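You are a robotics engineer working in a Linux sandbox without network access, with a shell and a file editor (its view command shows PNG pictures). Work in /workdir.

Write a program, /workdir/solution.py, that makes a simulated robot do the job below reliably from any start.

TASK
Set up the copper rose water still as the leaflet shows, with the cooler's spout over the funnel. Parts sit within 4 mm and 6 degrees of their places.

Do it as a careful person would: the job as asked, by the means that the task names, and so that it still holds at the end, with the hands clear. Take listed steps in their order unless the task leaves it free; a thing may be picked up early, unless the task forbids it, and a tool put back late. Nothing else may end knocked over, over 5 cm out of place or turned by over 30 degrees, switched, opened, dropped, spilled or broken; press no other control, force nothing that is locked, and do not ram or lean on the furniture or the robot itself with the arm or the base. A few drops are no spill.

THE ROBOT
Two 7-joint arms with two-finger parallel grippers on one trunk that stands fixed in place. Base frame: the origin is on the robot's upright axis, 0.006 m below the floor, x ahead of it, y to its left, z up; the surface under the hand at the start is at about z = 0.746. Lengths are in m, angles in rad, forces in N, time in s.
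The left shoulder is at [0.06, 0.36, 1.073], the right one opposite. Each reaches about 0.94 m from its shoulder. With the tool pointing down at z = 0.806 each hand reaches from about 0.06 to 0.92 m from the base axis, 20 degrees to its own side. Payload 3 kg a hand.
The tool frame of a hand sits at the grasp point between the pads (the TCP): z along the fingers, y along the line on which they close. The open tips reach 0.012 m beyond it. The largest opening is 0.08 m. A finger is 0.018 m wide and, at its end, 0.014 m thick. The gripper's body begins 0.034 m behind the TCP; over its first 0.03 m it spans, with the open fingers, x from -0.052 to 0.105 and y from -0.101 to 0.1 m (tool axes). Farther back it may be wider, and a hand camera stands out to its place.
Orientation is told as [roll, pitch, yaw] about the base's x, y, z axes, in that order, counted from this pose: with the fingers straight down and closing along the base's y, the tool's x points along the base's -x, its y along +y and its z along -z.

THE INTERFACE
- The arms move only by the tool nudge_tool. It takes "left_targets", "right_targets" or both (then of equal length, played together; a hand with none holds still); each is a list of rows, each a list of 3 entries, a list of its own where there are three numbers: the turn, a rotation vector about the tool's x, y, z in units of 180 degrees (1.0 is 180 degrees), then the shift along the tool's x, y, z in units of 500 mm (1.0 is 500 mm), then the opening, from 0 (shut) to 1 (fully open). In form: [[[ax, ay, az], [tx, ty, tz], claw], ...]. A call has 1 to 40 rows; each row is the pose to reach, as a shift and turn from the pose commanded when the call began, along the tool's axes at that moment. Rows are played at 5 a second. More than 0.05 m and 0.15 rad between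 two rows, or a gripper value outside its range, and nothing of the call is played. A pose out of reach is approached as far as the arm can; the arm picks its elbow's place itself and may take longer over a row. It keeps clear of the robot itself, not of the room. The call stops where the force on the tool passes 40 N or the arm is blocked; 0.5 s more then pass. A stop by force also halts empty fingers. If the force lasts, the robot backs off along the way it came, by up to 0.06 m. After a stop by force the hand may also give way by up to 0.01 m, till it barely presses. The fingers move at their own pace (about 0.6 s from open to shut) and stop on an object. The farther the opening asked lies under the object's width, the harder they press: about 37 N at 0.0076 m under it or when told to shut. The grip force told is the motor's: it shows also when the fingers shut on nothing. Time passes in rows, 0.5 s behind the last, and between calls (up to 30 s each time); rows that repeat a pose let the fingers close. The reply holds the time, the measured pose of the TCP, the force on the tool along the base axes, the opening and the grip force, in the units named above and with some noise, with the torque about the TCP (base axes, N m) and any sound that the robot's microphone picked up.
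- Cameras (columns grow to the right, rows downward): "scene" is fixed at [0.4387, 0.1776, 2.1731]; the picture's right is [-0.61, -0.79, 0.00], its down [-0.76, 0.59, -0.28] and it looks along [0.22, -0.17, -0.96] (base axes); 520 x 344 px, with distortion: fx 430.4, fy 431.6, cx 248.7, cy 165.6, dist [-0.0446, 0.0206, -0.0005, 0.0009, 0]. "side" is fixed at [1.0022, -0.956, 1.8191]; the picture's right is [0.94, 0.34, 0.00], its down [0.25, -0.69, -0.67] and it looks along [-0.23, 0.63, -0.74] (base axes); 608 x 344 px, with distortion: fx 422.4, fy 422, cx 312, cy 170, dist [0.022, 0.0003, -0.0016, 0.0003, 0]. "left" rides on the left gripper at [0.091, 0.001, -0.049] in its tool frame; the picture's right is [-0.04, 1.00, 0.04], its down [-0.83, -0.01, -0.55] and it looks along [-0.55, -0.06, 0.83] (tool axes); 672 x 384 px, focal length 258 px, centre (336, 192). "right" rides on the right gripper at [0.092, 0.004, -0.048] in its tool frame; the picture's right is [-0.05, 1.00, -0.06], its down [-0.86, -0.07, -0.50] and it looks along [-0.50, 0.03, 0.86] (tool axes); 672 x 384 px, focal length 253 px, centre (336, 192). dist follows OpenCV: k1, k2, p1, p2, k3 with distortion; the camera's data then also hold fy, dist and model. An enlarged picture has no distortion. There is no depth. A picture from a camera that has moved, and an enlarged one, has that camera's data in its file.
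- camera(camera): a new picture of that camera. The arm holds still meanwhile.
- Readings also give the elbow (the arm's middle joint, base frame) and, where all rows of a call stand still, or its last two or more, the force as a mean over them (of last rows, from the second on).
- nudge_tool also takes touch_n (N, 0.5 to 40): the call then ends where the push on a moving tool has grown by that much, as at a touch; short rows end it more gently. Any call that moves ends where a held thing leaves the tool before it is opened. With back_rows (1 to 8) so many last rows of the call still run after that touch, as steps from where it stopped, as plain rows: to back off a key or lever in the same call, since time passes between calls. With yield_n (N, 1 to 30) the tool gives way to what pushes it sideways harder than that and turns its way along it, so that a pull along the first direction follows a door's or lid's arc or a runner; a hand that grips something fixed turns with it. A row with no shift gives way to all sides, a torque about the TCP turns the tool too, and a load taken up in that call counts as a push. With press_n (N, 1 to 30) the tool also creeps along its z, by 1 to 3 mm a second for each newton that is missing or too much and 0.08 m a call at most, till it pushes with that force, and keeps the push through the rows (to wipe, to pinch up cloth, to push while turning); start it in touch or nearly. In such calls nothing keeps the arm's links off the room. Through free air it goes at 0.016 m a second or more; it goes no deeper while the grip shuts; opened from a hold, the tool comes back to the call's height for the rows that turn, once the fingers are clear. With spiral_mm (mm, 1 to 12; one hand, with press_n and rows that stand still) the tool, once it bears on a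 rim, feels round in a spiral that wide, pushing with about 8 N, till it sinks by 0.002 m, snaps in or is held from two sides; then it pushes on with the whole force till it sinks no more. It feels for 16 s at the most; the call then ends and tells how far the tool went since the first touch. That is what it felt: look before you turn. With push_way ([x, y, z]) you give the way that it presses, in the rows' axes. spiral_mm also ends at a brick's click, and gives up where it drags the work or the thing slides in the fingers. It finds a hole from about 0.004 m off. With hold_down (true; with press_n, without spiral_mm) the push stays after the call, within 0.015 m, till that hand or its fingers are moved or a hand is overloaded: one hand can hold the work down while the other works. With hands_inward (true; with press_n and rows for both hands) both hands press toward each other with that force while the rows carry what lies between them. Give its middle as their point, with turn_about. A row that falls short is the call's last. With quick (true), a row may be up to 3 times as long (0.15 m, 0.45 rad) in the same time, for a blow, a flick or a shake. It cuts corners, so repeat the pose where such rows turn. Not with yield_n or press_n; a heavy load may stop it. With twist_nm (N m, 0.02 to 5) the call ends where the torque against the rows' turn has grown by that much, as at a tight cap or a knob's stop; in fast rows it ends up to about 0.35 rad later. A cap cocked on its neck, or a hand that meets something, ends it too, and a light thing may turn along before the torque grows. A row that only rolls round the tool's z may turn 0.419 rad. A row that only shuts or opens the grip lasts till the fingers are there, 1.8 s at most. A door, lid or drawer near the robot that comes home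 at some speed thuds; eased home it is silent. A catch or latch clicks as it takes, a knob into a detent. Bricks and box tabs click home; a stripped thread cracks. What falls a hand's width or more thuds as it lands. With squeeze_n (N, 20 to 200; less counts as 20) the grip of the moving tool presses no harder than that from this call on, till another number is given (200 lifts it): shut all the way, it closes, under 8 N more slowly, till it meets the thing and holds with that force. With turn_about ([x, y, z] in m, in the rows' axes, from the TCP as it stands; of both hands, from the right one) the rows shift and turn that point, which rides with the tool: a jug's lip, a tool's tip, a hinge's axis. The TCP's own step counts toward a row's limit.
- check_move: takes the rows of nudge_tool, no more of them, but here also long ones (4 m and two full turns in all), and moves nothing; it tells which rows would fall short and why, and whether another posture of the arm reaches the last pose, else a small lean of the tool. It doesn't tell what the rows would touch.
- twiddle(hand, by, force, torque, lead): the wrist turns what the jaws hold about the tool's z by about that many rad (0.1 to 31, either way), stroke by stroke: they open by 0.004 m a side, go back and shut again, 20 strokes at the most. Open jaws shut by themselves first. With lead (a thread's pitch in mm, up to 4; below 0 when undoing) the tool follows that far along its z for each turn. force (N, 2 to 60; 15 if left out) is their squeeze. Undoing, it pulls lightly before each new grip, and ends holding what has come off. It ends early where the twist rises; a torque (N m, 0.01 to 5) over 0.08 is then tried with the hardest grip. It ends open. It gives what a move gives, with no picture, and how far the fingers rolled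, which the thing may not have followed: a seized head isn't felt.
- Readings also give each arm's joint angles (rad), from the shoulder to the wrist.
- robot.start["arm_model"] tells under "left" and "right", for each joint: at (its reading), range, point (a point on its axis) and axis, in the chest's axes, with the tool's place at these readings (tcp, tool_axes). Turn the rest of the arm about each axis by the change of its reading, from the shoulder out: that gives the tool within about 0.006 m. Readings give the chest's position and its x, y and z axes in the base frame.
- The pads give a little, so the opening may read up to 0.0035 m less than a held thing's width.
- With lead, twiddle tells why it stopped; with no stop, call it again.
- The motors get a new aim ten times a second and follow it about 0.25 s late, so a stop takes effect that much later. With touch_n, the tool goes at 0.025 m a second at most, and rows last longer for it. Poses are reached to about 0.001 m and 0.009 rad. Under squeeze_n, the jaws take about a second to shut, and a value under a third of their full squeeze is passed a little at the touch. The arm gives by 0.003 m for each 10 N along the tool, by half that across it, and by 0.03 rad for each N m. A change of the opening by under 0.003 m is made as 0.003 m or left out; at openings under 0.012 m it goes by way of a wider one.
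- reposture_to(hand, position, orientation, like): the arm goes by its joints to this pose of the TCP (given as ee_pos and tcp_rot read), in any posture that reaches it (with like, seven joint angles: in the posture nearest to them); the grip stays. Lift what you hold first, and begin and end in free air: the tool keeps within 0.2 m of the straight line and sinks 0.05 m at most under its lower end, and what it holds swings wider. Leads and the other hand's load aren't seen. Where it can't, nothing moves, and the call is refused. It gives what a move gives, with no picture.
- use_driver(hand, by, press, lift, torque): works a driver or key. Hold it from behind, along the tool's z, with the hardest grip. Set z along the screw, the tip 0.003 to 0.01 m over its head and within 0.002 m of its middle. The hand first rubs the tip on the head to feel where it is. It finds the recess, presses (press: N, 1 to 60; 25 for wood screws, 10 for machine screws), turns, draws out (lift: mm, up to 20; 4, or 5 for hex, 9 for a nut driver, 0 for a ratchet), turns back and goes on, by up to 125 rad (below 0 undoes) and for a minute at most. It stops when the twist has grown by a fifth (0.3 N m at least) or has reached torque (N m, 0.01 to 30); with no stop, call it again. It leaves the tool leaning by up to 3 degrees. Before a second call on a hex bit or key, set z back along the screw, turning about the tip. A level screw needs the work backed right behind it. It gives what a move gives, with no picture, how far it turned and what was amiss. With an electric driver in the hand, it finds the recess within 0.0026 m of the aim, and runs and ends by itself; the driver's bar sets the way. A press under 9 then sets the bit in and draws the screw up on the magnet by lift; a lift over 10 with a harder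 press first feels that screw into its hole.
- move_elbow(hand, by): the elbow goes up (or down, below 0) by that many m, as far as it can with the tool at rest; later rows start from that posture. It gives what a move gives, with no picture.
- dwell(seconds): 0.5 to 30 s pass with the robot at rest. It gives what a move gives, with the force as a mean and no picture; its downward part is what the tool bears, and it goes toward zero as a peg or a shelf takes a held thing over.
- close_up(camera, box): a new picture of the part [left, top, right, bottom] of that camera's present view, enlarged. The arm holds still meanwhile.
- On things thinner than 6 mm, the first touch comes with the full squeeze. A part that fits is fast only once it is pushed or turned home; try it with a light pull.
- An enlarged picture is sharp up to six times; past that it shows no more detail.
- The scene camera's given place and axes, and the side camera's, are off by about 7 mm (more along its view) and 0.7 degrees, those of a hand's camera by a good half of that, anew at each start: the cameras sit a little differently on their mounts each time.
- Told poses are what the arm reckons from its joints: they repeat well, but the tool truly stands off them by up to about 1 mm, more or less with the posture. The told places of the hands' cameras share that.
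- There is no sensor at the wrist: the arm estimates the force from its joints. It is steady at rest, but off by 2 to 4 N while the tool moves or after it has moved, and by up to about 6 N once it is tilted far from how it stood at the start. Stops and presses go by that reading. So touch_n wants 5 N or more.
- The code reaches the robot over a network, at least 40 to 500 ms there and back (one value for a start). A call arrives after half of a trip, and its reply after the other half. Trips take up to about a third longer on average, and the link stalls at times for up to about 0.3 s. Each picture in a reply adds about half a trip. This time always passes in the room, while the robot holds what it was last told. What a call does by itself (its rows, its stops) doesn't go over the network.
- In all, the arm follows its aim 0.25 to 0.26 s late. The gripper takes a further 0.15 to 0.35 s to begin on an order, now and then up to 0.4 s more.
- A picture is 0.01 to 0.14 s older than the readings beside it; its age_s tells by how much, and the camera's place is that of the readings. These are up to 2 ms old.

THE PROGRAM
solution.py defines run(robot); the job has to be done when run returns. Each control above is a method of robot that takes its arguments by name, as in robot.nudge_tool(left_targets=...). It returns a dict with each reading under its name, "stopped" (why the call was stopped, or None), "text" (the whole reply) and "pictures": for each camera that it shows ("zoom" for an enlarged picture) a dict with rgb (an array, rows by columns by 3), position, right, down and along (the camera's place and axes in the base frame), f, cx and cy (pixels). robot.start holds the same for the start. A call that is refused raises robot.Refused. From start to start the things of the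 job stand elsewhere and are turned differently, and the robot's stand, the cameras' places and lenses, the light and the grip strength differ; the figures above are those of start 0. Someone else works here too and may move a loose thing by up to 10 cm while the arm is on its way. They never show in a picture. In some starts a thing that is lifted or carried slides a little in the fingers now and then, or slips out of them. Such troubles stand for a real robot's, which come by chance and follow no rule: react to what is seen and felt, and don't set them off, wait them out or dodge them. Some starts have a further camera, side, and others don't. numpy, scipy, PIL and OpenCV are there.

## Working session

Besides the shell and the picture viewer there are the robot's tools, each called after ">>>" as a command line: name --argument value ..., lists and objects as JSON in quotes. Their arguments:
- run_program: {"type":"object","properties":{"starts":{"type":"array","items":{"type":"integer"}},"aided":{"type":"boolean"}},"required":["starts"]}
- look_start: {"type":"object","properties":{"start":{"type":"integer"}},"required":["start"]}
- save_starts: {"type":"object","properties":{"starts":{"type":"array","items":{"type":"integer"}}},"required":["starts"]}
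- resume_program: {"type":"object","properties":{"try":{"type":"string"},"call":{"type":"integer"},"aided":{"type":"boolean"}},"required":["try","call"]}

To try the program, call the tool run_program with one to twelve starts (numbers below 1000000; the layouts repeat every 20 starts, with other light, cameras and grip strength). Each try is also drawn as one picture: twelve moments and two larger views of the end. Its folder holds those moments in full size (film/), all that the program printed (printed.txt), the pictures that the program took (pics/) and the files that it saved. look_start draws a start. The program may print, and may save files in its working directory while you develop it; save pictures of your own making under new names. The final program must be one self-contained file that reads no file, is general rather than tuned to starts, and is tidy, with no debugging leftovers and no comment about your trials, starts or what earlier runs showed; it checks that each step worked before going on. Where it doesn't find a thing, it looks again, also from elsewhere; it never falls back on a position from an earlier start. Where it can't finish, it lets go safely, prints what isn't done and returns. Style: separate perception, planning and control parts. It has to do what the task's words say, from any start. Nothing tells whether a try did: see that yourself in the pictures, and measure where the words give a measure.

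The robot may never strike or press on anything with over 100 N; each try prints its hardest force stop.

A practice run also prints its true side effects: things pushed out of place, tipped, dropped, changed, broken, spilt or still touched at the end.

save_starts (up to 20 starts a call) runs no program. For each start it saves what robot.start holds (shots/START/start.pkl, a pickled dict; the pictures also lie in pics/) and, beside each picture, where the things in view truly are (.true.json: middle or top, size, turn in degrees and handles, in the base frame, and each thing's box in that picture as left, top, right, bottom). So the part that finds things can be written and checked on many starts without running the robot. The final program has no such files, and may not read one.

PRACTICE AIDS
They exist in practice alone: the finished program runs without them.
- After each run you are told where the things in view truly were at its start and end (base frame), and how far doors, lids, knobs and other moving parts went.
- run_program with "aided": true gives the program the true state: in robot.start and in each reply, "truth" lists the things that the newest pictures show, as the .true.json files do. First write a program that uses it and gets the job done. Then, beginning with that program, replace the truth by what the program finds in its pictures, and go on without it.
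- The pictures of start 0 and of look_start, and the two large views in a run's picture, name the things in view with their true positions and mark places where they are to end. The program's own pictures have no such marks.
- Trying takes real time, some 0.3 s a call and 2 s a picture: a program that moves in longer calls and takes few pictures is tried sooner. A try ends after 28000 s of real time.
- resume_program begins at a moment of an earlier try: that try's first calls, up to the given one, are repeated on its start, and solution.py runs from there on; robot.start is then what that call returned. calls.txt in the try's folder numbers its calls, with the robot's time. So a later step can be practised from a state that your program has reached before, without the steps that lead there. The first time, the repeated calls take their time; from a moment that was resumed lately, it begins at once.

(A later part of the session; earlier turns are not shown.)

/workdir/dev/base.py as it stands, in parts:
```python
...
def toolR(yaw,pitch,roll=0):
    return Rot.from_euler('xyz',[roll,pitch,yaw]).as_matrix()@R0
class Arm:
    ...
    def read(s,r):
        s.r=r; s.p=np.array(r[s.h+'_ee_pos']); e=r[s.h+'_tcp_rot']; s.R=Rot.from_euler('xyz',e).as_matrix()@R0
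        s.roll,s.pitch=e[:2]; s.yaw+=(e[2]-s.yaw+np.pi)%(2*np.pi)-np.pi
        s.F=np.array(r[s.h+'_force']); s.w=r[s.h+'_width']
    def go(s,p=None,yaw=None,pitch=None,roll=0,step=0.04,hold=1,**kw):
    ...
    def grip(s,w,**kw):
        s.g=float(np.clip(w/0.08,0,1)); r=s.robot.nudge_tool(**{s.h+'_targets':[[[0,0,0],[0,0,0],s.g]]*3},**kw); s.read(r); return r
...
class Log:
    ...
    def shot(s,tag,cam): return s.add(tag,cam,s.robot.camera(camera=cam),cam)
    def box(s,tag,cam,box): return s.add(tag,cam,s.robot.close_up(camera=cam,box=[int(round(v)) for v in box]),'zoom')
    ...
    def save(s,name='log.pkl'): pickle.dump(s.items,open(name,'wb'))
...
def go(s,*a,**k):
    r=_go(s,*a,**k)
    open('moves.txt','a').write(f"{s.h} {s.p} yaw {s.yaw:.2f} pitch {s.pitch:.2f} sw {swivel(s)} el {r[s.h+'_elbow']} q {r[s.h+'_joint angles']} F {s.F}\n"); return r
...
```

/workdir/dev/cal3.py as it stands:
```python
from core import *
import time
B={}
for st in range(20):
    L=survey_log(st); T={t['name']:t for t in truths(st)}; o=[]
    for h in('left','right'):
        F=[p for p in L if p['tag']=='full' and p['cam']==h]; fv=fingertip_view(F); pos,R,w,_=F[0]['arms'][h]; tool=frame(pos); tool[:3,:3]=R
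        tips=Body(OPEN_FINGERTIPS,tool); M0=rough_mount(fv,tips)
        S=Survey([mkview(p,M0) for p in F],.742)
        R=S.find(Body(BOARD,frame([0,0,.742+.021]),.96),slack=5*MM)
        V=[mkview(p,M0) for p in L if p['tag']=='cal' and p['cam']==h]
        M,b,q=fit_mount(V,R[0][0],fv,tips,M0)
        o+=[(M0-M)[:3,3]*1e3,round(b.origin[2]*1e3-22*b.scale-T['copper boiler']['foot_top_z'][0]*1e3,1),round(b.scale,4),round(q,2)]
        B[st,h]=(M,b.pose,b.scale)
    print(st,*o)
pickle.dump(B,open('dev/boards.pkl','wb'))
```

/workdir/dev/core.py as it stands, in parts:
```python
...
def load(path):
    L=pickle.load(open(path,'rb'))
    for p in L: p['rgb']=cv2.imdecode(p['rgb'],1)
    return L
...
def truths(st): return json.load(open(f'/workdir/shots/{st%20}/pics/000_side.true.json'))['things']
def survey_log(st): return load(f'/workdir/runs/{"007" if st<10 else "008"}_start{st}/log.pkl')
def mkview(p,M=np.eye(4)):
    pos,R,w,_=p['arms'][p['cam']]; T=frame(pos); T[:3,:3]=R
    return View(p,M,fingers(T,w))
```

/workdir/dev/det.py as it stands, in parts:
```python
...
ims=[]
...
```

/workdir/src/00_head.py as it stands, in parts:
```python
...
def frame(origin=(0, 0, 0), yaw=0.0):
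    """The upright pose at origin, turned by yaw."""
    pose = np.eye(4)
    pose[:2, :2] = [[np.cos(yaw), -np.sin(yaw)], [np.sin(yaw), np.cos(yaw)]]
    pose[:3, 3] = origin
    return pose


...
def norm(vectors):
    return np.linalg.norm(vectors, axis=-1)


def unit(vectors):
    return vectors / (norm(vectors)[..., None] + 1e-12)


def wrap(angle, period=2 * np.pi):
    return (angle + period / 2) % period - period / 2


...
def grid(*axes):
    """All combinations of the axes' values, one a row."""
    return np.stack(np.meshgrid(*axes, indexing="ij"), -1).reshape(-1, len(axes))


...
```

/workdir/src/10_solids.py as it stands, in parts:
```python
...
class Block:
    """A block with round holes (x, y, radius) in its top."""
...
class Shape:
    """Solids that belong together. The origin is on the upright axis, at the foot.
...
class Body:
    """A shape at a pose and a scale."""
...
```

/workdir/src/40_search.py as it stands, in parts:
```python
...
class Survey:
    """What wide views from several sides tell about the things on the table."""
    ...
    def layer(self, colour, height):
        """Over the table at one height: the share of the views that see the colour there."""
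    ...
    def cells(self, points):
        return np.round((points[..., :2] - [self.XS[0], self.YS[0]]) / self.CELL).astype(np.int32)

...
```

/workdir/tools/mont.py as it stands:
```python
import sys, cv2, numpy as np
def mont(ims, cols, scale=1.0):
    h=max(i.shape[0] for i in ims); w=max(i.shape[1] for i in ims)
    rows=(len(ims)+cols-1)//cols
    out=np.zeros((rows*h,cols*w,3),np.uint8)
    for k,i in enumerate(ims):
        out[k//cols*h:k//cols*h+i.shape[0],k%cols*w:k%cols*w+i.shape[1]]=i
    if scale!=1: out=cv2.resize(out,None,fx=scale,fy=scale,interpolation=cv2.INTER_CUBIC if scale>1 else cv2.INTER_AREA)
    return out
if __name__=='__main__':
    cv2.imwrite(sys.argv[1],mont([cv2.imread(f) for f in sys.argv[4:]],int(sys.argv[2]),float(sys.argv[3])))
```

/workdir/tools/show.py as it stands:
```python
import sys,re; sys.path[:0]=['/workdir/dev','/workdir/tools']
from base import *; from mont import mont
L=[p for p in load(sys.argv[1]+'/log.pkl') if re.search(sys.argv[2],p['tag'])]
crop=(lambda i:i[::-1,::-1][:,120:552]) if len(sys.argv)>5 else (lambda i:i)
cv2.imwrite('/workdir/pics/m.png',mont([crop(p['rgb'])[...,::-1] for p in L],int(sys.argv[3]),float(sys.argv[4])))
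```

View /tmp/m.png

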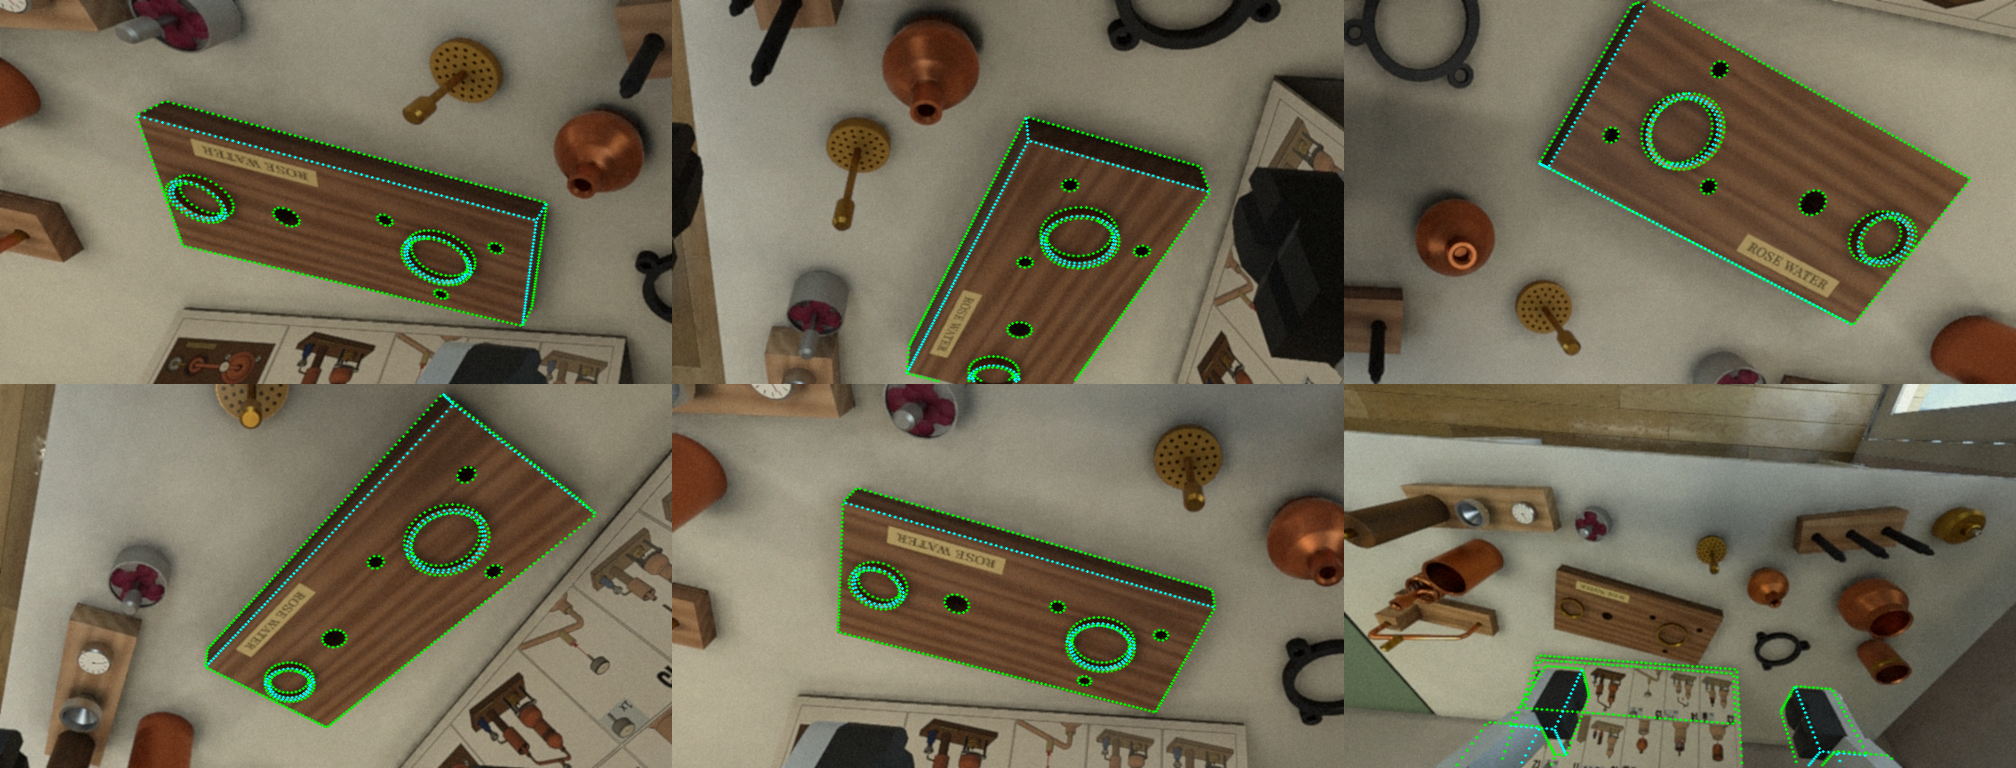

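```bash
cd /workdir && cat > solution.py <<'E'
import sys; sys.path.insert(0,'/workdir/dev')
from base import *
np.set_printoptions(precision=4,suppress=True)
def run(robot):
    A={h:Arm(robot,h) for h in('left','right')}; L=Log(robot,A); l,r=A['left'],A['right']
    r.go([0.45,-0.48,1.08]); l.go([0.75,0.2,0.95])
    def get(name,cam='left'):
        for c in (cam,'side','scene'):
            t=[t for t in L.shot(name,c)['truth'] if t['name']==name]
            if t: return t[0]
    s=.958; z=.746
    for kind,pitch in(('band',.2),('band',.5),('ear',.2),('ear',.5),('inside',.2),('inside',.5)):
        t=get('tripod ring'); y=np.radians(t['yaw']); c=np.array(t['centre'])-.00825*s*np.array([-np.sin(y),np.cos(y),0])
        ears=y+np.radians([90,210,330])
        w=lambda a:(a+np.pi)%(2*np.pi)-np.pi
        if kind=='band':
            a=min(ears+np.pi/3,key=lambda a:abs(w(2*(a+.2-np.pi/2)))); rad=.0406*s; yaw=w(2*(a-np.pi/2))/2-np.pi; op=.025; cl=0
        elif kind=='ear':
            a=min(ears,key=lambda a:abs(w(2*(a+.2)))); rad=.055*s; yaw=w(2*a)/2-np.pi; op=.03; cl=0
        else: a=0; rad=0; yaw=-np.pi-.2; op=.03; cl=.05
        R=toolR(yaw,pitch); p=c+rad*np.array([np.cos(a),np.sin(a),0]); p-=.003*R[:,2]; p[2]=z+.0012+.012*np.cos(pitch)+.009*np.sin(pitch)
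        l.grip(op); l.go(p+[0,0,.1],yaw,pitch); l.go(p+[0,0,.02]); l.go(p+[0,0,.02],yaw,pitch); l.go(p,yaw,pitch,step=.004,touch_n=8); l.grip(cl)
        t1=get('tripod ring'); l.go(p+[0,0,.05],step=.02); t2=get('tripod ring'); L.box('held','left',[168,150,504,342]); robot.dwell(seconds=10); t3=get('tripod ring')
        print(kind,pitch,'w',l.w,'F',l.F,[(q['centre'],q['yaw'],q['tilt']) for q in(t,t1,t2,t3)])
        l.go(p,yaw,pitch,step=.004,touch_n=8); l.grip(op); l.go(p+[0,0,.1])
    l.go([0.45,0.40,1.08],0,0)
    r.go([0.6,-0.4,0.98])
    for pitch in (.15,.3,.5):
        t=get('tripod leg','right'); R=toolR(0,pitch); p=np.array(t['centre'])+[0,0,.022]-.003*R[:,2]
        r.grip(.025); r.go(p+[0,0,.08],0,pitch); r.go(p+[0,0,.04],0,pitch); r.go(p,0,pitch,step=.005,touch_n=8)
        e=[]
        for k in range(3): e.append((r.p-p).round(4).tolist()+[round(r.pitch-pitch,4)]); r.go(p,0,pitch)
        r.grip(0); t1=get('tripod leg','right'); r.go(p+[0,0,.04],step=.01); t2=get('tripod leg','right'); L.box('held','right',[168,150,504,342])
        print('leg',pitch,r.w,[(q['centre'],q['tilt']) for q in(t,t1,t2)],e)
        x=r.go(p,0,pitch,step=.004,touch_n=8); r.grip(.025); r.go(p+[0,0,.08])
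    print(x['text'])
    L.save()
E
```

```text
(no output)
```

>>> run_program --starts '[0]' --aided true

```text
start 0: the program ran to its end; ended at 264 s after 150 calls; force stops 0; side effects: none; picture: runs/009_start0/film.png
truly, at the start (base frame, m): spirit burner middle [0.76, 0.174, 0.765], turned -102.0 degrees; tripod leg middle [0.642, -0.464, 0.795], turned 47.0 degrees; tripod leg middle [0.637, -0.421, 0.795], turned 1.0 degrees; tripod leg middle [0.632, -0.378, 0.795], turned 81.0 degrees; tripod ring middle [0.849, 0.186, 0.751], turned -103.0 degrees; copper boiler middle [0.648, 0.309, 0.781], turned -113.0 degrees; sieve plate middle [0.615, 0.015, 0.781], turned -78.0 degrees; copper column middle [0.735, -0.446, 0.776], turned -85.0 degrees; petal sieve middle [0.722, -0.515, 0.772], turned -88.0 degrees; copper dome middle [0.861, 0.352, 0.777], turned -122.0 degrees; wooden pillar middle [0.883, -0.361, 0.812], turned 39.0 degrees; blue phial middle [0.63, -0.048, 0.776], turned -104.0 degrees; small funnel middle [0.881, -0.428, 0.774], turned -59.0 degrees; copper cooler middle [0.726, -0.342, 0.782], turned -85.0 degrees; cooling coil middle [0.745, 0.322, 0.787], turned -112.0 degrees; swan neck pipe middle [0.68, 0.136, 0.798], turned 83.0 degrees
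truly, at the end (base frame, m): spirit burner middle [0.76, 0.174, 0.765], turned -102.0 degrees; tripod leg middle [0.644, -0.465, 0.795], turned 46.0 degrees; tripod leg middle [0.638, -0.422, 0.795], turned 2.0 degrees; tripod leg middle [0.633, -0.379, 0.795], turned 82.0 degrees; tripod ring middle [0.851, 0.182, 0.751], turned -106.0 degrees; copper boiler middle [0.648, 0.309, 0.781], turned -113.0 degrees; sieve plate middle [0.615, 0.015, 0.781], turned -78.0 degrees; copper column middle [0.735, -0.446, 0.776], turned -85.0 degrees; petal sieve middle [0.722, -0.515, 0.772], turned -88.0 degrees; copper dome middle [0.861, 0.352, 0.777], turned -122.0 degrees; wooden pillar middle [0.883, -0.361, 0.812], turned 39.0 degrees; blue phial middle [0.63, -0.048, 0.776], turned -104.0 degrees; small funnel middle [0.881, -0.428, 0.774], turned -59.0 degrees; copper cooler middle [0.726, -0.342, 0.782], turned -85.0 degrees; cooling coil middle [0.745, 0.322, 0.787], turned -112.0 degrees; swan neck pipe middle [0.68, 0.135, 0.798], turned 83.0 degrees
887  0.171  0.8226] [ 0.8935  0.1708  0.7807 -3.4208  0.2     0.    ]
SHORT left [0.8855 0.1718 0.815 ] [ 0.8935  0.1708  0.7607 -3.4208  0.2     0.    ]
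SHORT left [0.8855 0.1718 0.8152] [ 0.8935  0.1708  0.8107 -3.3792  0.222   0.    ]
ear 0.2 w 0.0 F [3.7 0.9 0.7] [([0.851, 0.183, 0.751], -106.0, 0), ([0.851, 0.183, 0.751], -106.0, 0), ([0.851, 0.183, 0.751], -106.0, 0), ([0.851, 0.183, 0.751], -106.0, 0)]
SHORT left [0.8847 0.1719 0.8071] [ 0.8935  0.1708  0.7607 -3.4208  0.2     0.    ]
SHORT left [0.8871 0.1721 0.835 ] [ 0.8935  0.1708  0.8607 -3.3882  0.22    0.    ]
ear 0.5 w 0.0188 F [ 2.8  0.1 -2.7] [([0.851, 0.183, 0.751], -106.0, 0), ([0.851, 0.183, 0.751], -106.0, 0), ([0.851, 0.184, 0.799], -106.0, 2), ([0.851, 0.184, 0.8], -106.0, 2)]
inside 0.2 w 0.0414 F [ 1.7 -1.3 -3.9] [([0.85, 0.183, 0.751], -106.0, 0), ([0.85, 0.183, 0.751], -106.0, 0), ([0.85, 0.183, 0.801], -106.0, 0), ([0.85, 0.183, 0.801], -106.0, 0)]
inside 0.5 w 0.0378 F [ 3.2 -0.1 -1.4] [([0.85, 0.182, 0.751], -106.0, 0), ([0.85, 0.182, 0.751], -106.0, 0), ([0.85, 0.182, 0.799], -106.0, 1), ([0.85, 0.182, 0.8], -106.0, 1)]
leg 0.15 0.0115 [([0.642, -0.464, 0.795], 0), ([0.642, -0.464, 0.795], 0), ([0.642, -0.464, 0.836], 0)] [[0.0003, -0.0003, -0.0005, -0.002], [0.0007, 0.0005, -0.0004, 0.005], [-0.0008, 0.0002, 0.0004, -0.001]]
leg 0.3 0.0115 [([0.643, -0.465, 0.795], 0), ([0.643, -0.465, 0.795], 0), ([0.643, -0.465, 0.836], 0)] [[0.0002, -0.0001, 0.0003, -0.002], [0.0, -0.0003, -0.0005, 0.002], [-0.0001, 0.0011, 0.0004, 0.002]]
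leg 0.5 0.0114 [([0.643, -0.465, 0.795], 0), ([0.643, -0.465, 0.795], 0), ([0.643, -0.465, 0.836], 0)] [[0.0001, -0.0005, -0.0004, 0.001], [-0.0004, 0.0002, 0.0008, -0.004], [0.001, 0.0003, -0.0002, 0.001]]
t: 261.0
left_ee_pos: [0.4506, 0.401, 1.08]
left_tcp_rot: [0.002, 0.002, -0.007]
left_force: [1.4, -0.5, -1.2]
left_torque: [-0.16, 0.21, -0.02]
left_width: 0.0308
left_gripper_force: 0.0
left_joint angles: [0.67, -0.634, -0.691, 2.515, -0.422, 1.178, 0.246]
left_elbow: [-0.0139, 0.486, 1.3651]
right_ee_pos: [0.645, -0.4651, 0.8192]
right_tcp_rot: [-0.002, 0.503, 0.004]
right_force: [-0.5, -0.7, 2.0]
right_torque: [0.0, -0.08, -0.17]
right_width: 0.0114
right_gripper_force: 37.3
right_joint angles: [-0.082, 0.766, -0.087, 1.559, -0.021, 1.316, -0.154]
right_elbow: [0.337, -0.3899, 1.2439]
right joints allow a turn about the tool's z of: [2.618, -3.84]
chest position: [0.0, -0.0, 1.0731]
chest axes: [[1.0, 0.0, 0.0], [0.0, 1.0, 0.0], [0.0, 0.0, 1.0]]
```

```bash
cd /workdir && grep -v SHORT runs/009_start0/printed.txt | head -2; tail -12 runs/009_start0/calls.txt | cut -c1-200; python3 tools/show.py runs/009_start0 held 3 0.8
cat > solution.py <<'E'
import sys; sys.path.insert(0,'/workdir/dev')
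from base import *
np.set_printoptions(precision=1,suppress=True,linewidth=200)
def run(robot):
    A={h:Arm(robot,h) for h in('left','right')}; l,r=A['left'],A['right']
    r.go([0.45,-0.48,1.08]); l.go([0.75,0.1,0.95],0,-.3)
    f=open('out.txt','w')
    def seq(name,steps,hold=0,**kw):
        p0,R0_=l.p.copy(),l.R.copy(); tot=np.zeros(3); E=[]
        for d in steps:
            d=np.array(d,float)*1e-3; tot+=d
            x=robot.nudge_tool(left_targets=[[[0,0,0],(R0_.T@d/.5).tolist(),1]]*(1+hold),**kw); l.read(x)
            E.append(np.r_[(l.p-p0-tot)*1e3,Rot.from_matrix(l.R@R0_.T).as_rotvec()*1e3])
        x=robot.dwell(seconds=2); l.read(x); E.append(np.r_[(l.p-p0-tot)*1e3,Rot.from_matrix(l.R@R0_.T).as_rotvec()*1e3])
        print(name,'\n',np.array(E).T,file=f)
    seq('zero',[(0,0,0)]*10)
    seq('tiny',[(.2,0,0)]*12)
    seq('down2',[(0,0,-2)]*14)
    seq('updown',[(0,0,20),(0,0,-20)]*7)
    seq('updown hold',[(0,0,20),(0,0,-20)]*7,hold=4)
    seq('touch',[(0,0,4),(0,0,-4)]*7,touch_n=8)
    seq('yield',[(0,0,4),(0,0,-4)]*7,yield_n=5)
    print(robot.check_move(left_targets=[[[0,0,0],[-.1,0,0],1],[[0,0,0],[-.5,0,0],1]]),file=f)
E
```

```text
band 0.2 w 0.0095 F [ 0.8 -0.6 -2.9] [([0.849, 0.186, 0.751], -103.0, 0), ([0.85, 0.186, 0.751], -103.0, 0), ([0.849, 0.185, 0.801], -103.0, 1), ([0.849, 0.185, 0.801], -103.0, 0)]
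band 0.5 w 0.0077 F [ 1.6 -0.3 -2.1] [([0.85, 0.185, 0.751], -102.0, 0), ([0.852, 0.184, 0.751], -105.0, 0), ([0.848, 0.183, 0.793], -106.0, 1), ([0.849, 0.183, 0.793], -106.0, 1)]
139 250.1 s nudge_tool
140 251.3 s nudge_tool
141 252.4 s nudge_tool
142 253.5 s nudge_tool
143 255.2 s nudge_tool
144 255.3 s camera
145 257.4 s nudge_tool
146 257.5 s camera
147 257.8 s close_up
148 261.0 s nudge_tool
149 262.8 s nudge_tool
150 264.3 s nudge_tool
```

View /workdir/pics/m.png

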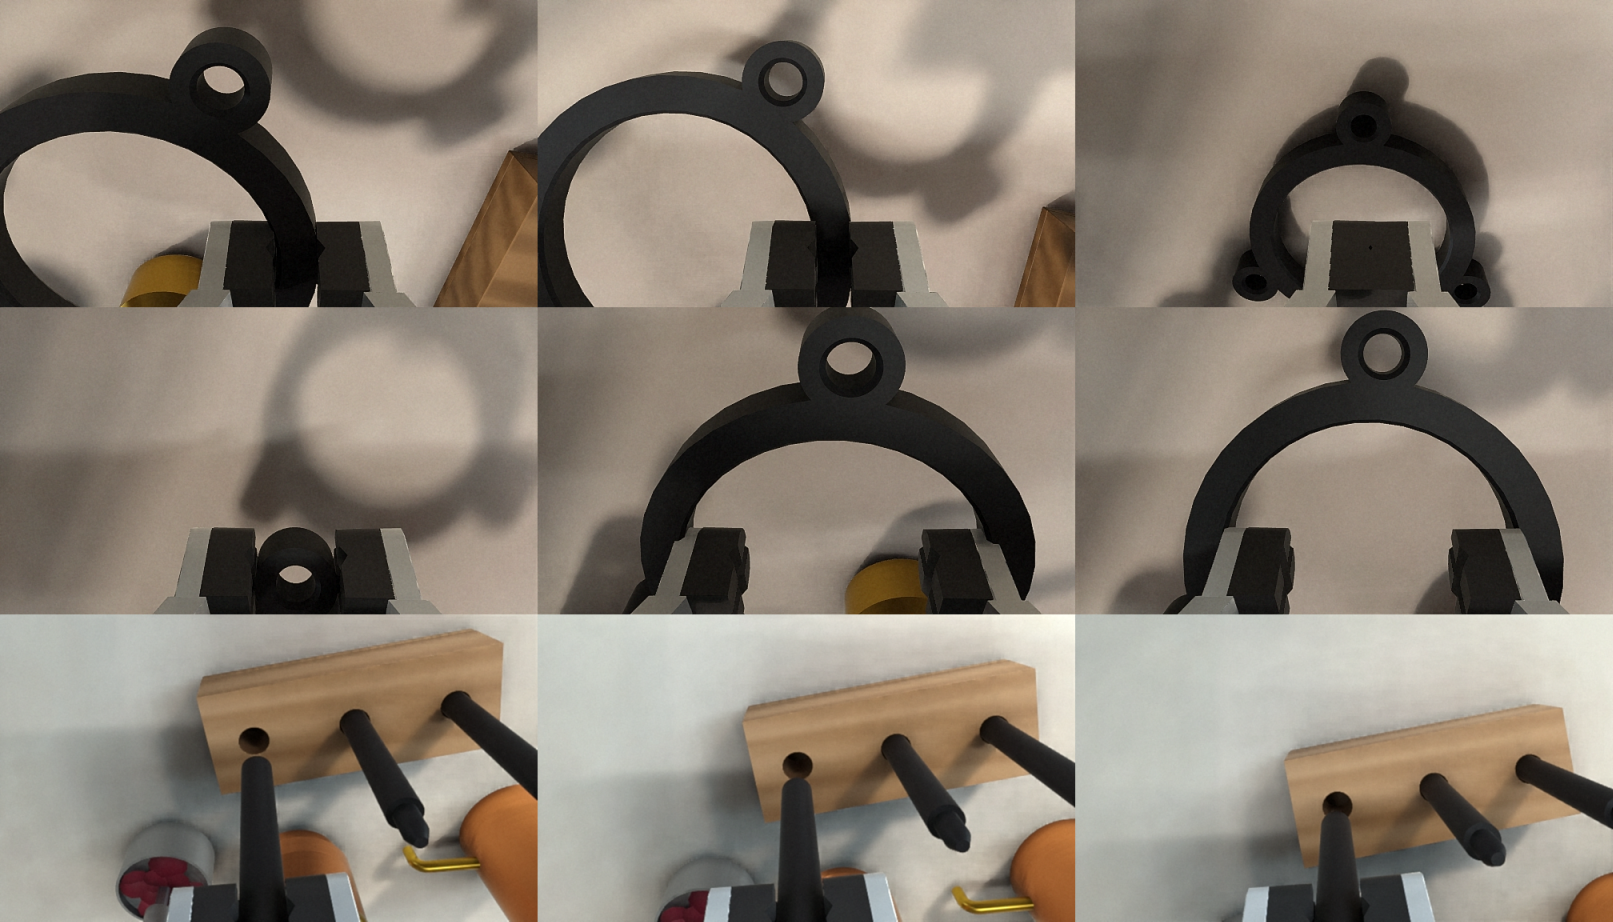

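>>> run_program --starts '[0]' --aided true

```text
start 0: the program ran to its end; ended at 118 s after 102 calls; force stops 0; side effects: none; picture: runs/010_start0/film.png
truly, at the start (base frame, m): spirit burner middle [0.76, 0.174, 0.765], turned -102.0 degrees; tripod leg middle [0.642, -0.464, 0.795], turned 47.0 degrees; tripod leg middle [0.637, -0.421, 0.795], turned 1.0 degrees; tripod leg middle [0.632, -0.378, 0.795], turned 81.0 degrees; tripod ring middle [0.849, 0.186, 0.751], turned -103.0 degrees; copper boiler middle [0.648, 0.309, 0.781], turned -113.0 degrees; sieve plate middle [0.615, 0.015, 0.781], turned -78.0 degrees; copper column middle [0.735, -0.446, 0.776], turned -85.0 degrees; petal sieve middle [0.722, -0.515, 0.772], turned -88.0 degrees; copper dome middle [0.861, 0.352, 0.777], turned -122.0 degrees; wooden pillar middle [0.883, -0.361, 0.812], turned 39.0 degrees; blue phial middle [0.63, -0.048, 0.776], turned -104.0 degrees; small funnel middle [0.881, -0.428, 0.774], turned -59.0 degrees; copper cooler middle [0.726, -0.342, 0.782], turned -85.0 degrees; cooling coil middle [0.745, 0.322, 0.787], turned -112.0 degrees; swan neck pipe middle [0.68, 0.136, 0.798], turned 83.0 degrees
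truly, at the end (base frame, m): spirit burner middle [0.76, 0.174, 0.765], turned -102.0 degrees; tripod leg middle [0.642, -0.464, 0.795], turned 47.0 degrees; tripod leg middle [0.637, -0.421, 0.795], turned 1.0 degrees; tripod leg middle [0.632, -0.378, 0.795], turned 81.0 degrees; tripod ring middle [0.849, 0.186, 0.751], turned -103.0 degrees; copper boiler middle [0.648, 0.309, 0.781], turned -113.0 degrees; sieve plate middle [0.615, 0.015, 0.781], turned -78.0 degrees; copper column middle [0.735, -0.446, 0.776], turned -85.0 degrees; petal sieve middle [0.722, -0.515, 0.772], turned -88.0 degrees; copper dome middle [0.861, 0.352, 0.777], turned -122.0 degrees; wooden pillar middle [0.883, -0.361, 0.812], turned 39.0 degrees; blue phial middle [0.63, -0.048, 0.776], turned -104.0 degrees; small funnel middle [0.881, -0.428, 0.774], turned -59.0 degrees; copper cooler middle [0.726, -0.342, 0.782], turned -85.0 degrees; cooling coil middle [0.745, 0.322, 0.787], turned -112.0 degrees; swan neck pipe middle [0.68, 0.136, 0.798], turned 83.0 degrees
```

```bash
cd /workdir && cat runs/010_start0/out.txt | cut -c1-900
```

```text
zero 
 [[-0.1 -0.1 -0.1 -0.1 -0.1 -0.1 -0.1 -0.1 -0.1 -0.1 -0.1]
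 [ 0.3  0.2  0.3  0.2  0.3  0.2  0.3  0.2  0.3  0.2  0.2]
 [ 0.3  0.3  0.3  0.3  0.3  0.3  0.3  0.3  0.3  0.3  0.3]
 [-1.9 -1.9 -1.9 -1.9 -1.9 -1.9 -1.9 -1.9 -1.9 -1.9 -1.9]
 [-2.  -2.  -2.  -2.  -2.  -2.  -2.  -2.  -2.  -2.  -2. ]
 [ 1.4  1.4  1.4  1.4  1.4  1.4  1.4  1.4  1.4  1.4  1.4]]
tiny 
 [[-0.2 -0.4 -0.6 -0.2  0.2 -0.  -0.2 -0.4  0.1 -0.1 -0.3  0.3  0.3]
 [ 0.   0.   0.  -0.7  0.4  0.4  0.4  0.4 -0.3 -0.3 -0.3  0.5  0.5]
 [ 0.   0.   0.  -0.2  0.   0.   0.   0.   0.1  0.   0.   0.1  0.1]
 [ 0.   0.   0.   0.   0.   0.   0.   0.   0.   0.   0.   0.   0. ]
 [ 0.   0.   0.   0.   0.   0.   0.   0.   0.   0.   0.   0.   0. ]
 [ 0.   0.   0.   0.   0.   0.   0.   0.   0.   0.   0.   0.   0. ]]
down2 
 [[-0.2 -0.2 -0.2  0.  -0.1  0.1 -0.2 -0.1  0.   0.3 -0.2 -0.1  0.1  0.3  0.3]
 [ 0.   0.2 -0.1  0.  -0.2 -0.1 -0.1 -0.3 -0.3 -0.1 -0.2 -0.3 -0.3 -0.1 -0.1]
 [-0.1 -0.1 -0.6 -0.3 -0.3 -0.3 -0.4 -0.6 -0.6  0.1  0.2 -0.2 -0.3 -0.2 -0.1]
 [ 0.   0.   0.   0.   0.   0.   0.   0.   0.   0.   0.   0.   0.   0.   0. ]
 [ 0.   0.   0.   0.   0.   0.   0.   0.   0.   0.   0.   0.   0.   0.   0. ]
 [ 0.   0.   0.   0.   0.   0.   0.   0.   0.   0.   0.   0.   0.   0.   0. ]]
updown 
 [[-0.9 -0.3 -0.7 -0.3 -0.8 -0.6 -1.1 -0.7 -0.6 -0.5 -0.7 -0.6 -0.8 -0.2 -0.3]
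 [-0.8 -0.8 -0.1 -0.1  0.1  0.   0.1 -0.2 -0.4 -0.4 -0.2 -0.3 -0.1  0.   0.1]
 [-0.5  0.  -0.7  0.3 -0.7  0.3  0.5  0.3 -0.2  0.8  0.3  0.5 -1.   0.2  0.1]
 [ 1.9  0.   1.9  0.   1.9  0.   0.   0.   1.9  0.   1.9  0.   1.9  0.   0. ]
 [ 2.   0.   2.   0.   2.   0.   0.   0.   2.   0.   1.   0.   2.   0.   0. ]
 [-1.4  0.  -1.4  0.  -1.4  0.   0.   0.  -1.4  0.  -1.4  0.  -1.4  0.   0. ]]
updown hold 
 [[-0.2 -0.4 -0.3 -0.3 -0.5 -0.5 -0.5 -0.5 -0.1 -0.2 -0.1 -0.4 -0.2 -0.3 -0.3]
 [ 0.  -0.2 -0.3 -0.3 -0.1  0.1  0.  -0.5  0.  -0.1  0.   0.  -0.2 -0.3 -0.3]
 [-0.2  0.1 -0.2 -0.2 -0.   0.2 -0.2 -0.1 -0.2  0.  -0.2  0.  -0.1 -0.4 -0.4]
 [ 0.   0.   0.   0.   0.   0.   0.   0.   0.   0.   0.   0.   0.   0.   0. ]
 [ 0.   0.   0.   0.   0.   0.   0.   0.   0.   0.   0.   0.   0.   0.   0. ]
 [ 0.   0.   0.   0.   0.   0.   0.   0.   0.   0.   0.   0.   0.   0.   0. ]]
touch 
 [[-0.1  0.1  0.   0.1  0.2  0.4  0.3  0.3  0.   0.1 -0.1  0.2  0.2  0.   0. ]
 [ 0.3  0.2  0.2  0.1  0.  -0.3  0.  -0.2  0.1 -0.1  0.1  0.1  0.2  0.2  0.3]
 [ 0.4 -0.2  0.  -0.1  0.4  0.3  0.6  0.8  0.6  0.6  0.6  0.4  0.4  0.1  0.2]
 [ 0.   0.   0.   0.   0.   0.   0.   0.   0.   0.   0.   0.   0.   0.   0. ]
 [ 0.   0.   0.   0.   0.   0.   0.   0.   0.   0.   0.   0.   0.   0.   0. ]
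 [ 0.   0.   0.   0.   0.   0.   0.   0.   0.   0.   0.   0.   0.   0.   0. ]]
yield 
 [[-0.1  0.   0.1  0.  -0.2  0.   0.   0.   0.   0.   0.   0.  -0.2  0.1  0.1]
 [-0.2 -0.2 -0.1 -0.3  0.  -0.2 -0.3 -0.2 -0.3 -0.2  0.  -0.3 -0.4 -0.2 -0.1]
 [ 0.8  0.4  0.4  0.3  0.  -0.4  0.5 -0.3  0.5 -0.2 -0.1  0.   0.1 -0.1  0.1]
 [ 0.   0.   0.   0.   0.   0.   0.   0.   0.   0.   0.   0.   0.   0.   0. ]
 [ 0.   0.   0.   0.   0.   0.   0.   0.   0.   0.   0.   0.   0.   0.   0. ]
 [ 0.   0.   0.   0.   0.   0.   0.   0.   0.   0.   0.   0.   0.   0.   0. ]]
{'stopped': None, 'text': 'left hand would fall short: row 2 (row 2: the arm is stretched; short by 0.118 m and 0.0 rad; no clear posture reaches the last pose from here)', 'left hand would fall short': 'row 2 (row 2: the arm is stretched; short by 0.118 m and 0.0 rad; no clear posture reaches the last pose from here)', 'truth': [{'name': 'spirit burner', 'centre': [0.76, 0.174, 0.765], 'size': [0.046, 0.046, 0.038], 'yaw': -102.0, 'tilt': 0, 'foot_top_z': [0.746, 0.785]}, {'name': 'tripod leg', 'centre': [0.642, -0.464, 0.795], 'size': [0.012, 0.012, 0.09], 'yaw': 47.0, 'tilt': 0, 'foot_top_z': [0.75, 0.84]}, {'name': 'tripod leg', 'centre': [0.637, -0.421, 0.795], 'size': [0.012, 0.012, 0.09], 'yaw': 1.0, 'tilt': 0, 'foot_top_z': [0.75, 0.84]}, {'name': 'tripod leg', 'centre': [0.632, -0.378, 0.795], 'size': [0.012, 0.012, 0.09], 'yaw': 81.0, 'tilt': 0, 'foot_top_z': [0.75, 0.84]}, {'n
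```

```bash
cd /workdir
cat > src/25_robot.py <<'E'
# ======================================================================================
# Models: the robot
# ======================================================================================

SIDES = {"left": 1, "right": -1}
FULL_OPENING = 0.08
POINTING_DOWN = np.diag([-1.0, 1.0, -1.0])
FINGER = Shape(Block((-9.3, 0, -5), (9.3, 14, 11)), Block((-10, 5, -22), (10, 21, -5)),
               Block((-10.5, 10, -38), (10.5, 27, -22)))
OPEN_FINGERTIPS = Shape(*(Block((-9.3, min(ys), -4.7), (9.3, max(ys), 9.7))
                          for ys in ((40.4, 49), (49, 54), (-40.4, -49), (-49, -54))))


def tool_poses(values):
    """Tool poses from rows of x, y, z, roll, pitch and yaw."""
    values = np.atleast_2d(values)
    poses = np.tile(np.eye(4), (len(values), 1, 1))
    poses[:, :3, :3] = Rotation.from_euler("xyz", values[:, 3:]).as_matrix() @ POINTING_DOWN
    poses[:, :3, 3] = values[:, :3]
    return poses


def fingers(tool, width):
    return [Body(FINGER, tool @ frame(yaw=yaw) @ frame((0, width / 2, 0))) for yaw in (0, np.pi)]


def hand_balls(width):
    """Balls (x, y, z, radius) that cover the hand; all but the fingertips have a margin."""
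    finger = np.vstack([grid([-7.3, 0, 7.3], [2, 12], [10, -2], [2]),
                        [[0, 7, 4, 7], [0, 13, -15, 11], [0, 18, -29, 13]]])
    finger[:, 1] += width / 2 / MM
    body = [grid([-11, 11], np.linspace(-92, 92, 11), [-48], [15]),
            grid([0], np.linspace(-72, 72, 5), [-82], [38]), grid([-41], [-8, 8], [-62, -80], [17]),
            [[91, 0, -49, 25], [70, 0, -65, 12], [50, 0, -75, 12]],
            grid([0], [0], [-130, -170, -210, -250], [56])]
    return np.vstack([finger, finger * [1, -1, 1, 1], *body]) * MM


class Linkage:
    """Where an arm's links stand for given tool poses, with the elbow kept up."""
    UPPER_ARM, FOREARM, WRIST_OFFSET, HAND = 0.3266, 0.3928, 0.088, 0.207
    LONGEST = 0.703
    ROLL_MIDDLE, ROLL_RANGE = -0.785, 2.65

    def __init__(self, side, start):
        self.sign = SIDES[side]
        self.shoulder = np.add(start["chest position"], start["arm_model"][side]["point"][0])

    def joints(self, poses):
        """The elbow, the wrist, and the direction from the wrist to the tool's axis."""
        axis = poses[:, :3, 2]
        flange, elbow = poses[:, :3, 3] - self.HAND * axis, self.shoulder
        for _ in range(3):
            offset = unit(np.cross(np.cross(axis, flange - elbow), axis))
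            wrist = flange - self.WRIST_OFFSET * offset
            span, way = norm(wrist - self.shoulder)[:, None], unit(wrist - self.shoulder)
            out = np.minimum((span ** 2 + self.UPPER_ARM ** 2 - self.FOREARM ** 2) / (2 * span),
                             self.UPPER_ARM)
            rise = np.sqrt(self.UPPER_ARM ** 2 - out ** 2)
            elbow = self.shoulder + out * way + rise * unit(UP - way * way[:, 2:])
        return elbow, wrist, offset

    def spare_reach(self, poses):
        return self.LONGEST - norm(self.joints(poses)[1] - self.shoulder)

    def spare_turn(self, poses):
        """How far the wrist's joints are from their stops and from lining up."""
        elbow, wrist, offset = self.joints(poses)
        along_x, along_y, _ = np.einsum("ni,nij->jn", offset, poses[:, :3, :3])
        roll = self.sign * np.arctan2(-along_y, -along_x)
        bend = np.arccos(np.sum(unit(wrist - elbow) * poses[:, :3, 2], 1))
        return np.minimum(self.ROLL_RANGE - abs(wrap(roll - self.ROLL_MIDDLE)), bend - 0.45)

    def within_reach(self, poses):
        """The poses, drawn in toward the shoulder as far as need be."""
        poses = poses.copy()
        for _ in range(4):
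            inward = unit((self.shoulder - poses[:, :3, 3]) * (1 - UP))
            poses[:, :3, 3] += inward * np.maximum(-self.spare_reach(poses), 0)[:, None]
        return poses

    def forearm_balls(self, poses):
        elbow, wrist, _ = self.joints(poses)
        shares = np.linspace(0, 0.75, 6)[:, None]
        return wrist[:, None] + shares * (elbow - wrist)[:, None], np.full(6, 0.085)

    def values(self, pose):
        """A pose as x, y, z, roll, pitch and the yaw that lies within the wrist's range."""
        angles = Rotation.from_matrix(pose[:3, :3] @ POINTING_DOWN).as_euler("xyz")
        way = pose[:3, 3] - self.shoulder
        middle = np.arctan2(way[1], way[0]) + self.sign * self.ROLL_MIDDLE
        return np.array([*pose[:3, 3], *angles[:2], middle + wrap(angles[2] - middle)])
E
cat > /tmp/v.py <<'E'
import sys,time; sys.path.insert(0,'dev')
from core import *
st=pickle.load(open('shots/0/start.pkl','rb'))
K={h:Linkage(h,st) for h in SIDES}; print(K['right'].shoulder)
seen=set()
for f in ('runs/007_start0/moves.txt','runs/009_start0/moves.txt','runs/006_start0/moves.txt'):
  for line in open(f):
    h=line.split()[0]; n=[float(x) for x in re.findall(r'-?\d+\.?\d*(?:e-?\d+)?',line)]
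    key=(h,round(n[3],0),round(n[4],1))
    if key in seen: continue
    seen.add(key)
    P=tool_poses([*n[:3],0,n[4],n[3]]); k=K[h]; e,w,o=k.joints(P)
    ax,ay,_=np.einsum("ni,nij->jn",o,P[:,:3,:3]); roll=k.sign*np.arctan2(-ay,-ax); bend=np.arccos(np.sum(unit(w-e)*P[:,:3,2],1))
    print(h[0],np.array(n[:5]),'sw',n[5],'de',e[0]-n[6:9],'q567',n[13:16],bend,roll,k.spare_reach(P)*1e3)
B=pickle.load(open('dev/boards.pkl','rb')); ims=[]
for st in range(0,20):
    L=survey_log(st); s=B[st,'left'][2]; z=B[st,'left'][1][2,3]-.022*s
    S=Survey([mkview(p,B[st,p['cam']][0]) for p in L if p['tag']=='full'],z)
    im=np.dstack([S.layer('table',0)*255]*2+[S.top*160]).astype(np.uint8); im[:,S.cells(np.array([0,.6]))[1]]=255
    for t in truths(st): cv2.circle(im,S.cells(np.array(t['centre']))[::-1],2,(0,255,0),-1)
    ims.append(im[::-1,::-1])
cv2.imwrite('/tmp/m.png',mont(ims,5))
E
python3 /tmp/v.py
```

```text
[ 0.06 -0.36  1.07]
l [ 0.45  0.4   1.08  0.   -0.  ] sw 3.0 de [ 0.   -0.02  0.  ] q567 [-0.058, 1.091, -0.054] [1.3] [-0.1] [331.41]
r [ 0.45 -0.48  1.08  0.   -0.  ] sw -4.0 de [0.01 0.02 0.  ] q567 [-0.077, 1.084, -0.234] [1.29] [-0.3] [318.34]
l [ 0.74  0.35  1.03 -1.57  0.14] sw 3.0 de [-0.   -0.01  0.  ] q567 [-0.202, 1.157, -1.428] [1.36] [-1.49] [87.73]
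l [ 0.76  0.21  1.03 -3.    0.35] sw 10.0 de [-0.01 -0.03  0.  ] q567 [-0.405, 0.719, -2.513] [0.9] [-2.69] [122.93]
l [ 0.68  0.07  1.03 -1.3  -0.  ] sw 6.0 de [-0.01 -0.02  0.  ] q567 [-0.096, 1.154, -0.81] [1.35] [-0.86] [85.15]
l [0.72 0.07 1.03 1.2  0.  ] sw -4.0 de [0.01 0.01 0.  ] q567 [0.075, 1.22, 1.573] [1.43] [1.61] [49.36]
r [ 0.74 -0.45  1.03  1.57  0.15] sw -2.0 de [-0.    0.01  0.  ] q567 [-0.192, 1.133, -1.581] [1.33] [-1.63] [87.25]
r [ 0.76 -0.31  1.03  3.    0.35] sw -8.0 de [-0.    0.03  0.  ] q567 [-0.304, 0.661, -2.719] [0.85] [-2.86] [139.62]
r [ 0.68 -0.17  1.03  1.3   0.  ] sw -4.0 de [-0.01  0.02  0.  ] q567 [-0.072, 1.089, -0.96] [1.3] [-1.] [118.74]
r [ 0.72 -0.17  1.03 -1.2   0.  ] sw 2.0 de [ 0.   -0.01  0.  ] q567 [0.037, 1.164, 1.457] [1.36] [1.48] [81.63]
l [ 0.85  0.15  0.86 -2.84  0.2 ] sw 28.0 de [-0.01 -0.03  0.01] q567 [-0.546, 1.004, -2.354] [1.15] [-2.52] [4.69]
l [ 0.85  0.15  0.86 -2.83  0.5 ] sw 19.0 de [-0.01 -0.03  0.01] q567 [-0.763, 0.628, -2.051] [0.74] [-2.28] [41.8]
r [ 0.64 -0.46  0.9   0.    0.15] sw 2.0 de [-0.   -0.01  0.  ] q567 [0.017, 0.939, -0.185] [1.15] [-0.16] [166.63]
r [ 0.64 -0.46  0.9   0.    0.3 ] sw 3.0 de [-0.   -0.01  0.  ] q567 [-0.005, 1.164, -0.168] [1.37] [-0.14] [131.58]
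r [ 0.64 -0.46  0.9   0.01  0.5 ] sw 3.0 de [-0.   -0.01 -0.  ] q567 [-0.023, 1.436, -0.164] [1.65] [-0.15] [87.86]
l [ 0.52 -0.01  1.11 -0.75 -1.02] sw 6.0 de [-0.03 -0.03  0.  ] q567 [-0.136, -0.337, -0.005] [0.06] [-0.95] [304.01]
r [ 0.63 -0.34  0.95  0.   -0.25] sw 0.0 de [-0.  0.  0.] q567 [-0.026, 0.426, 0.052] [0.64] [0.04] [263.48]
r [ 0.72 -0.39  0.96  1.5  -0.  ] sw -5.0 de [0.   0.02 0.  ] q567 [-0.096, 0.974, -1.491] [1.18] [-1.55] [118.84]
r [ 0.68 -0.34  0.97  3.    0.51] sw -7.0 de [-0.    0.03  0.  ] q567 [-0.625, 0.209, -2.447] [0.36] [-2.76] [254.75]
r [ 0.7  -0.18  1.11  2.39 -0.5 ] sw -18.0 de [-0.01  0.03  0.01] q567 [0.134, 1.723, -2.101] [1.96] [-2.15] [16.16]
r [ 0.88 -0.36  1.    0.52 -0.17] sw -13.0 de [ 0.    0.01 -0.  ] q567 [-0.11, 1.271, -0.504] [1.49] [-0.54] [-11.64]
r [ 0.7  -0.17  1.1   2.39 -0.18] sw -20.0 de [-0.02  0.06  0.01] q567 [-0.162, 1.429, -2.002] [1.63] [-2.15] [57.96]
r [ 0.71 -0.18  1.09  2.39 -0.67] sw -32.0 de [-0.01  0.04  0.01] q567 [0.058, 1.852, -2.033] [2.1] [-2.11] [-1.9]
r [ 0.88 -0.43  1.    0.88 -0.35] sw -18.0 de [0.   0.02 0.  ] q567 [-0.007, 1.155, -1.016] [1.38] [-1.06] [-4.12]
r [ 0.7  -0.17  1.07  2.4  -0.34] sw -23.0 de [-0.02  0.06  0.01] q567 [-0.084, 1.482, -2.032] [1.72] [-2.19] [48.09]
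r [ 0.71 -0.17  1.07  2.38 -0.85] sw -36.0 de [-0.01  0.04  0.02] q567 [0.138, 1.936, -1.997] [2.16] [-2.07] [-3.94]
r [ 0.88 -0.49  1.    2.27  0.35] sw -31.0 de [0.   0.04 0.01] q567 [-0.726, 1.143, -2.143] [1.25] [-2.33] [3.81]
r [ 0.71 -0.17  1.07  2.39 -0.15] sw -26.0 de [-0.02  0.08  0.02] q567 [-0.295, 1.372, -1.939] [1.55] [-2.15] [66.35]
r [ 0.7  -0.17  1.07  0.82  0.35] sw -16.0 de [-0.01  0.04  0.  ] q567 [-0.412, 1.745, -0.356] [1.92] [-0.51] [19.95]
```

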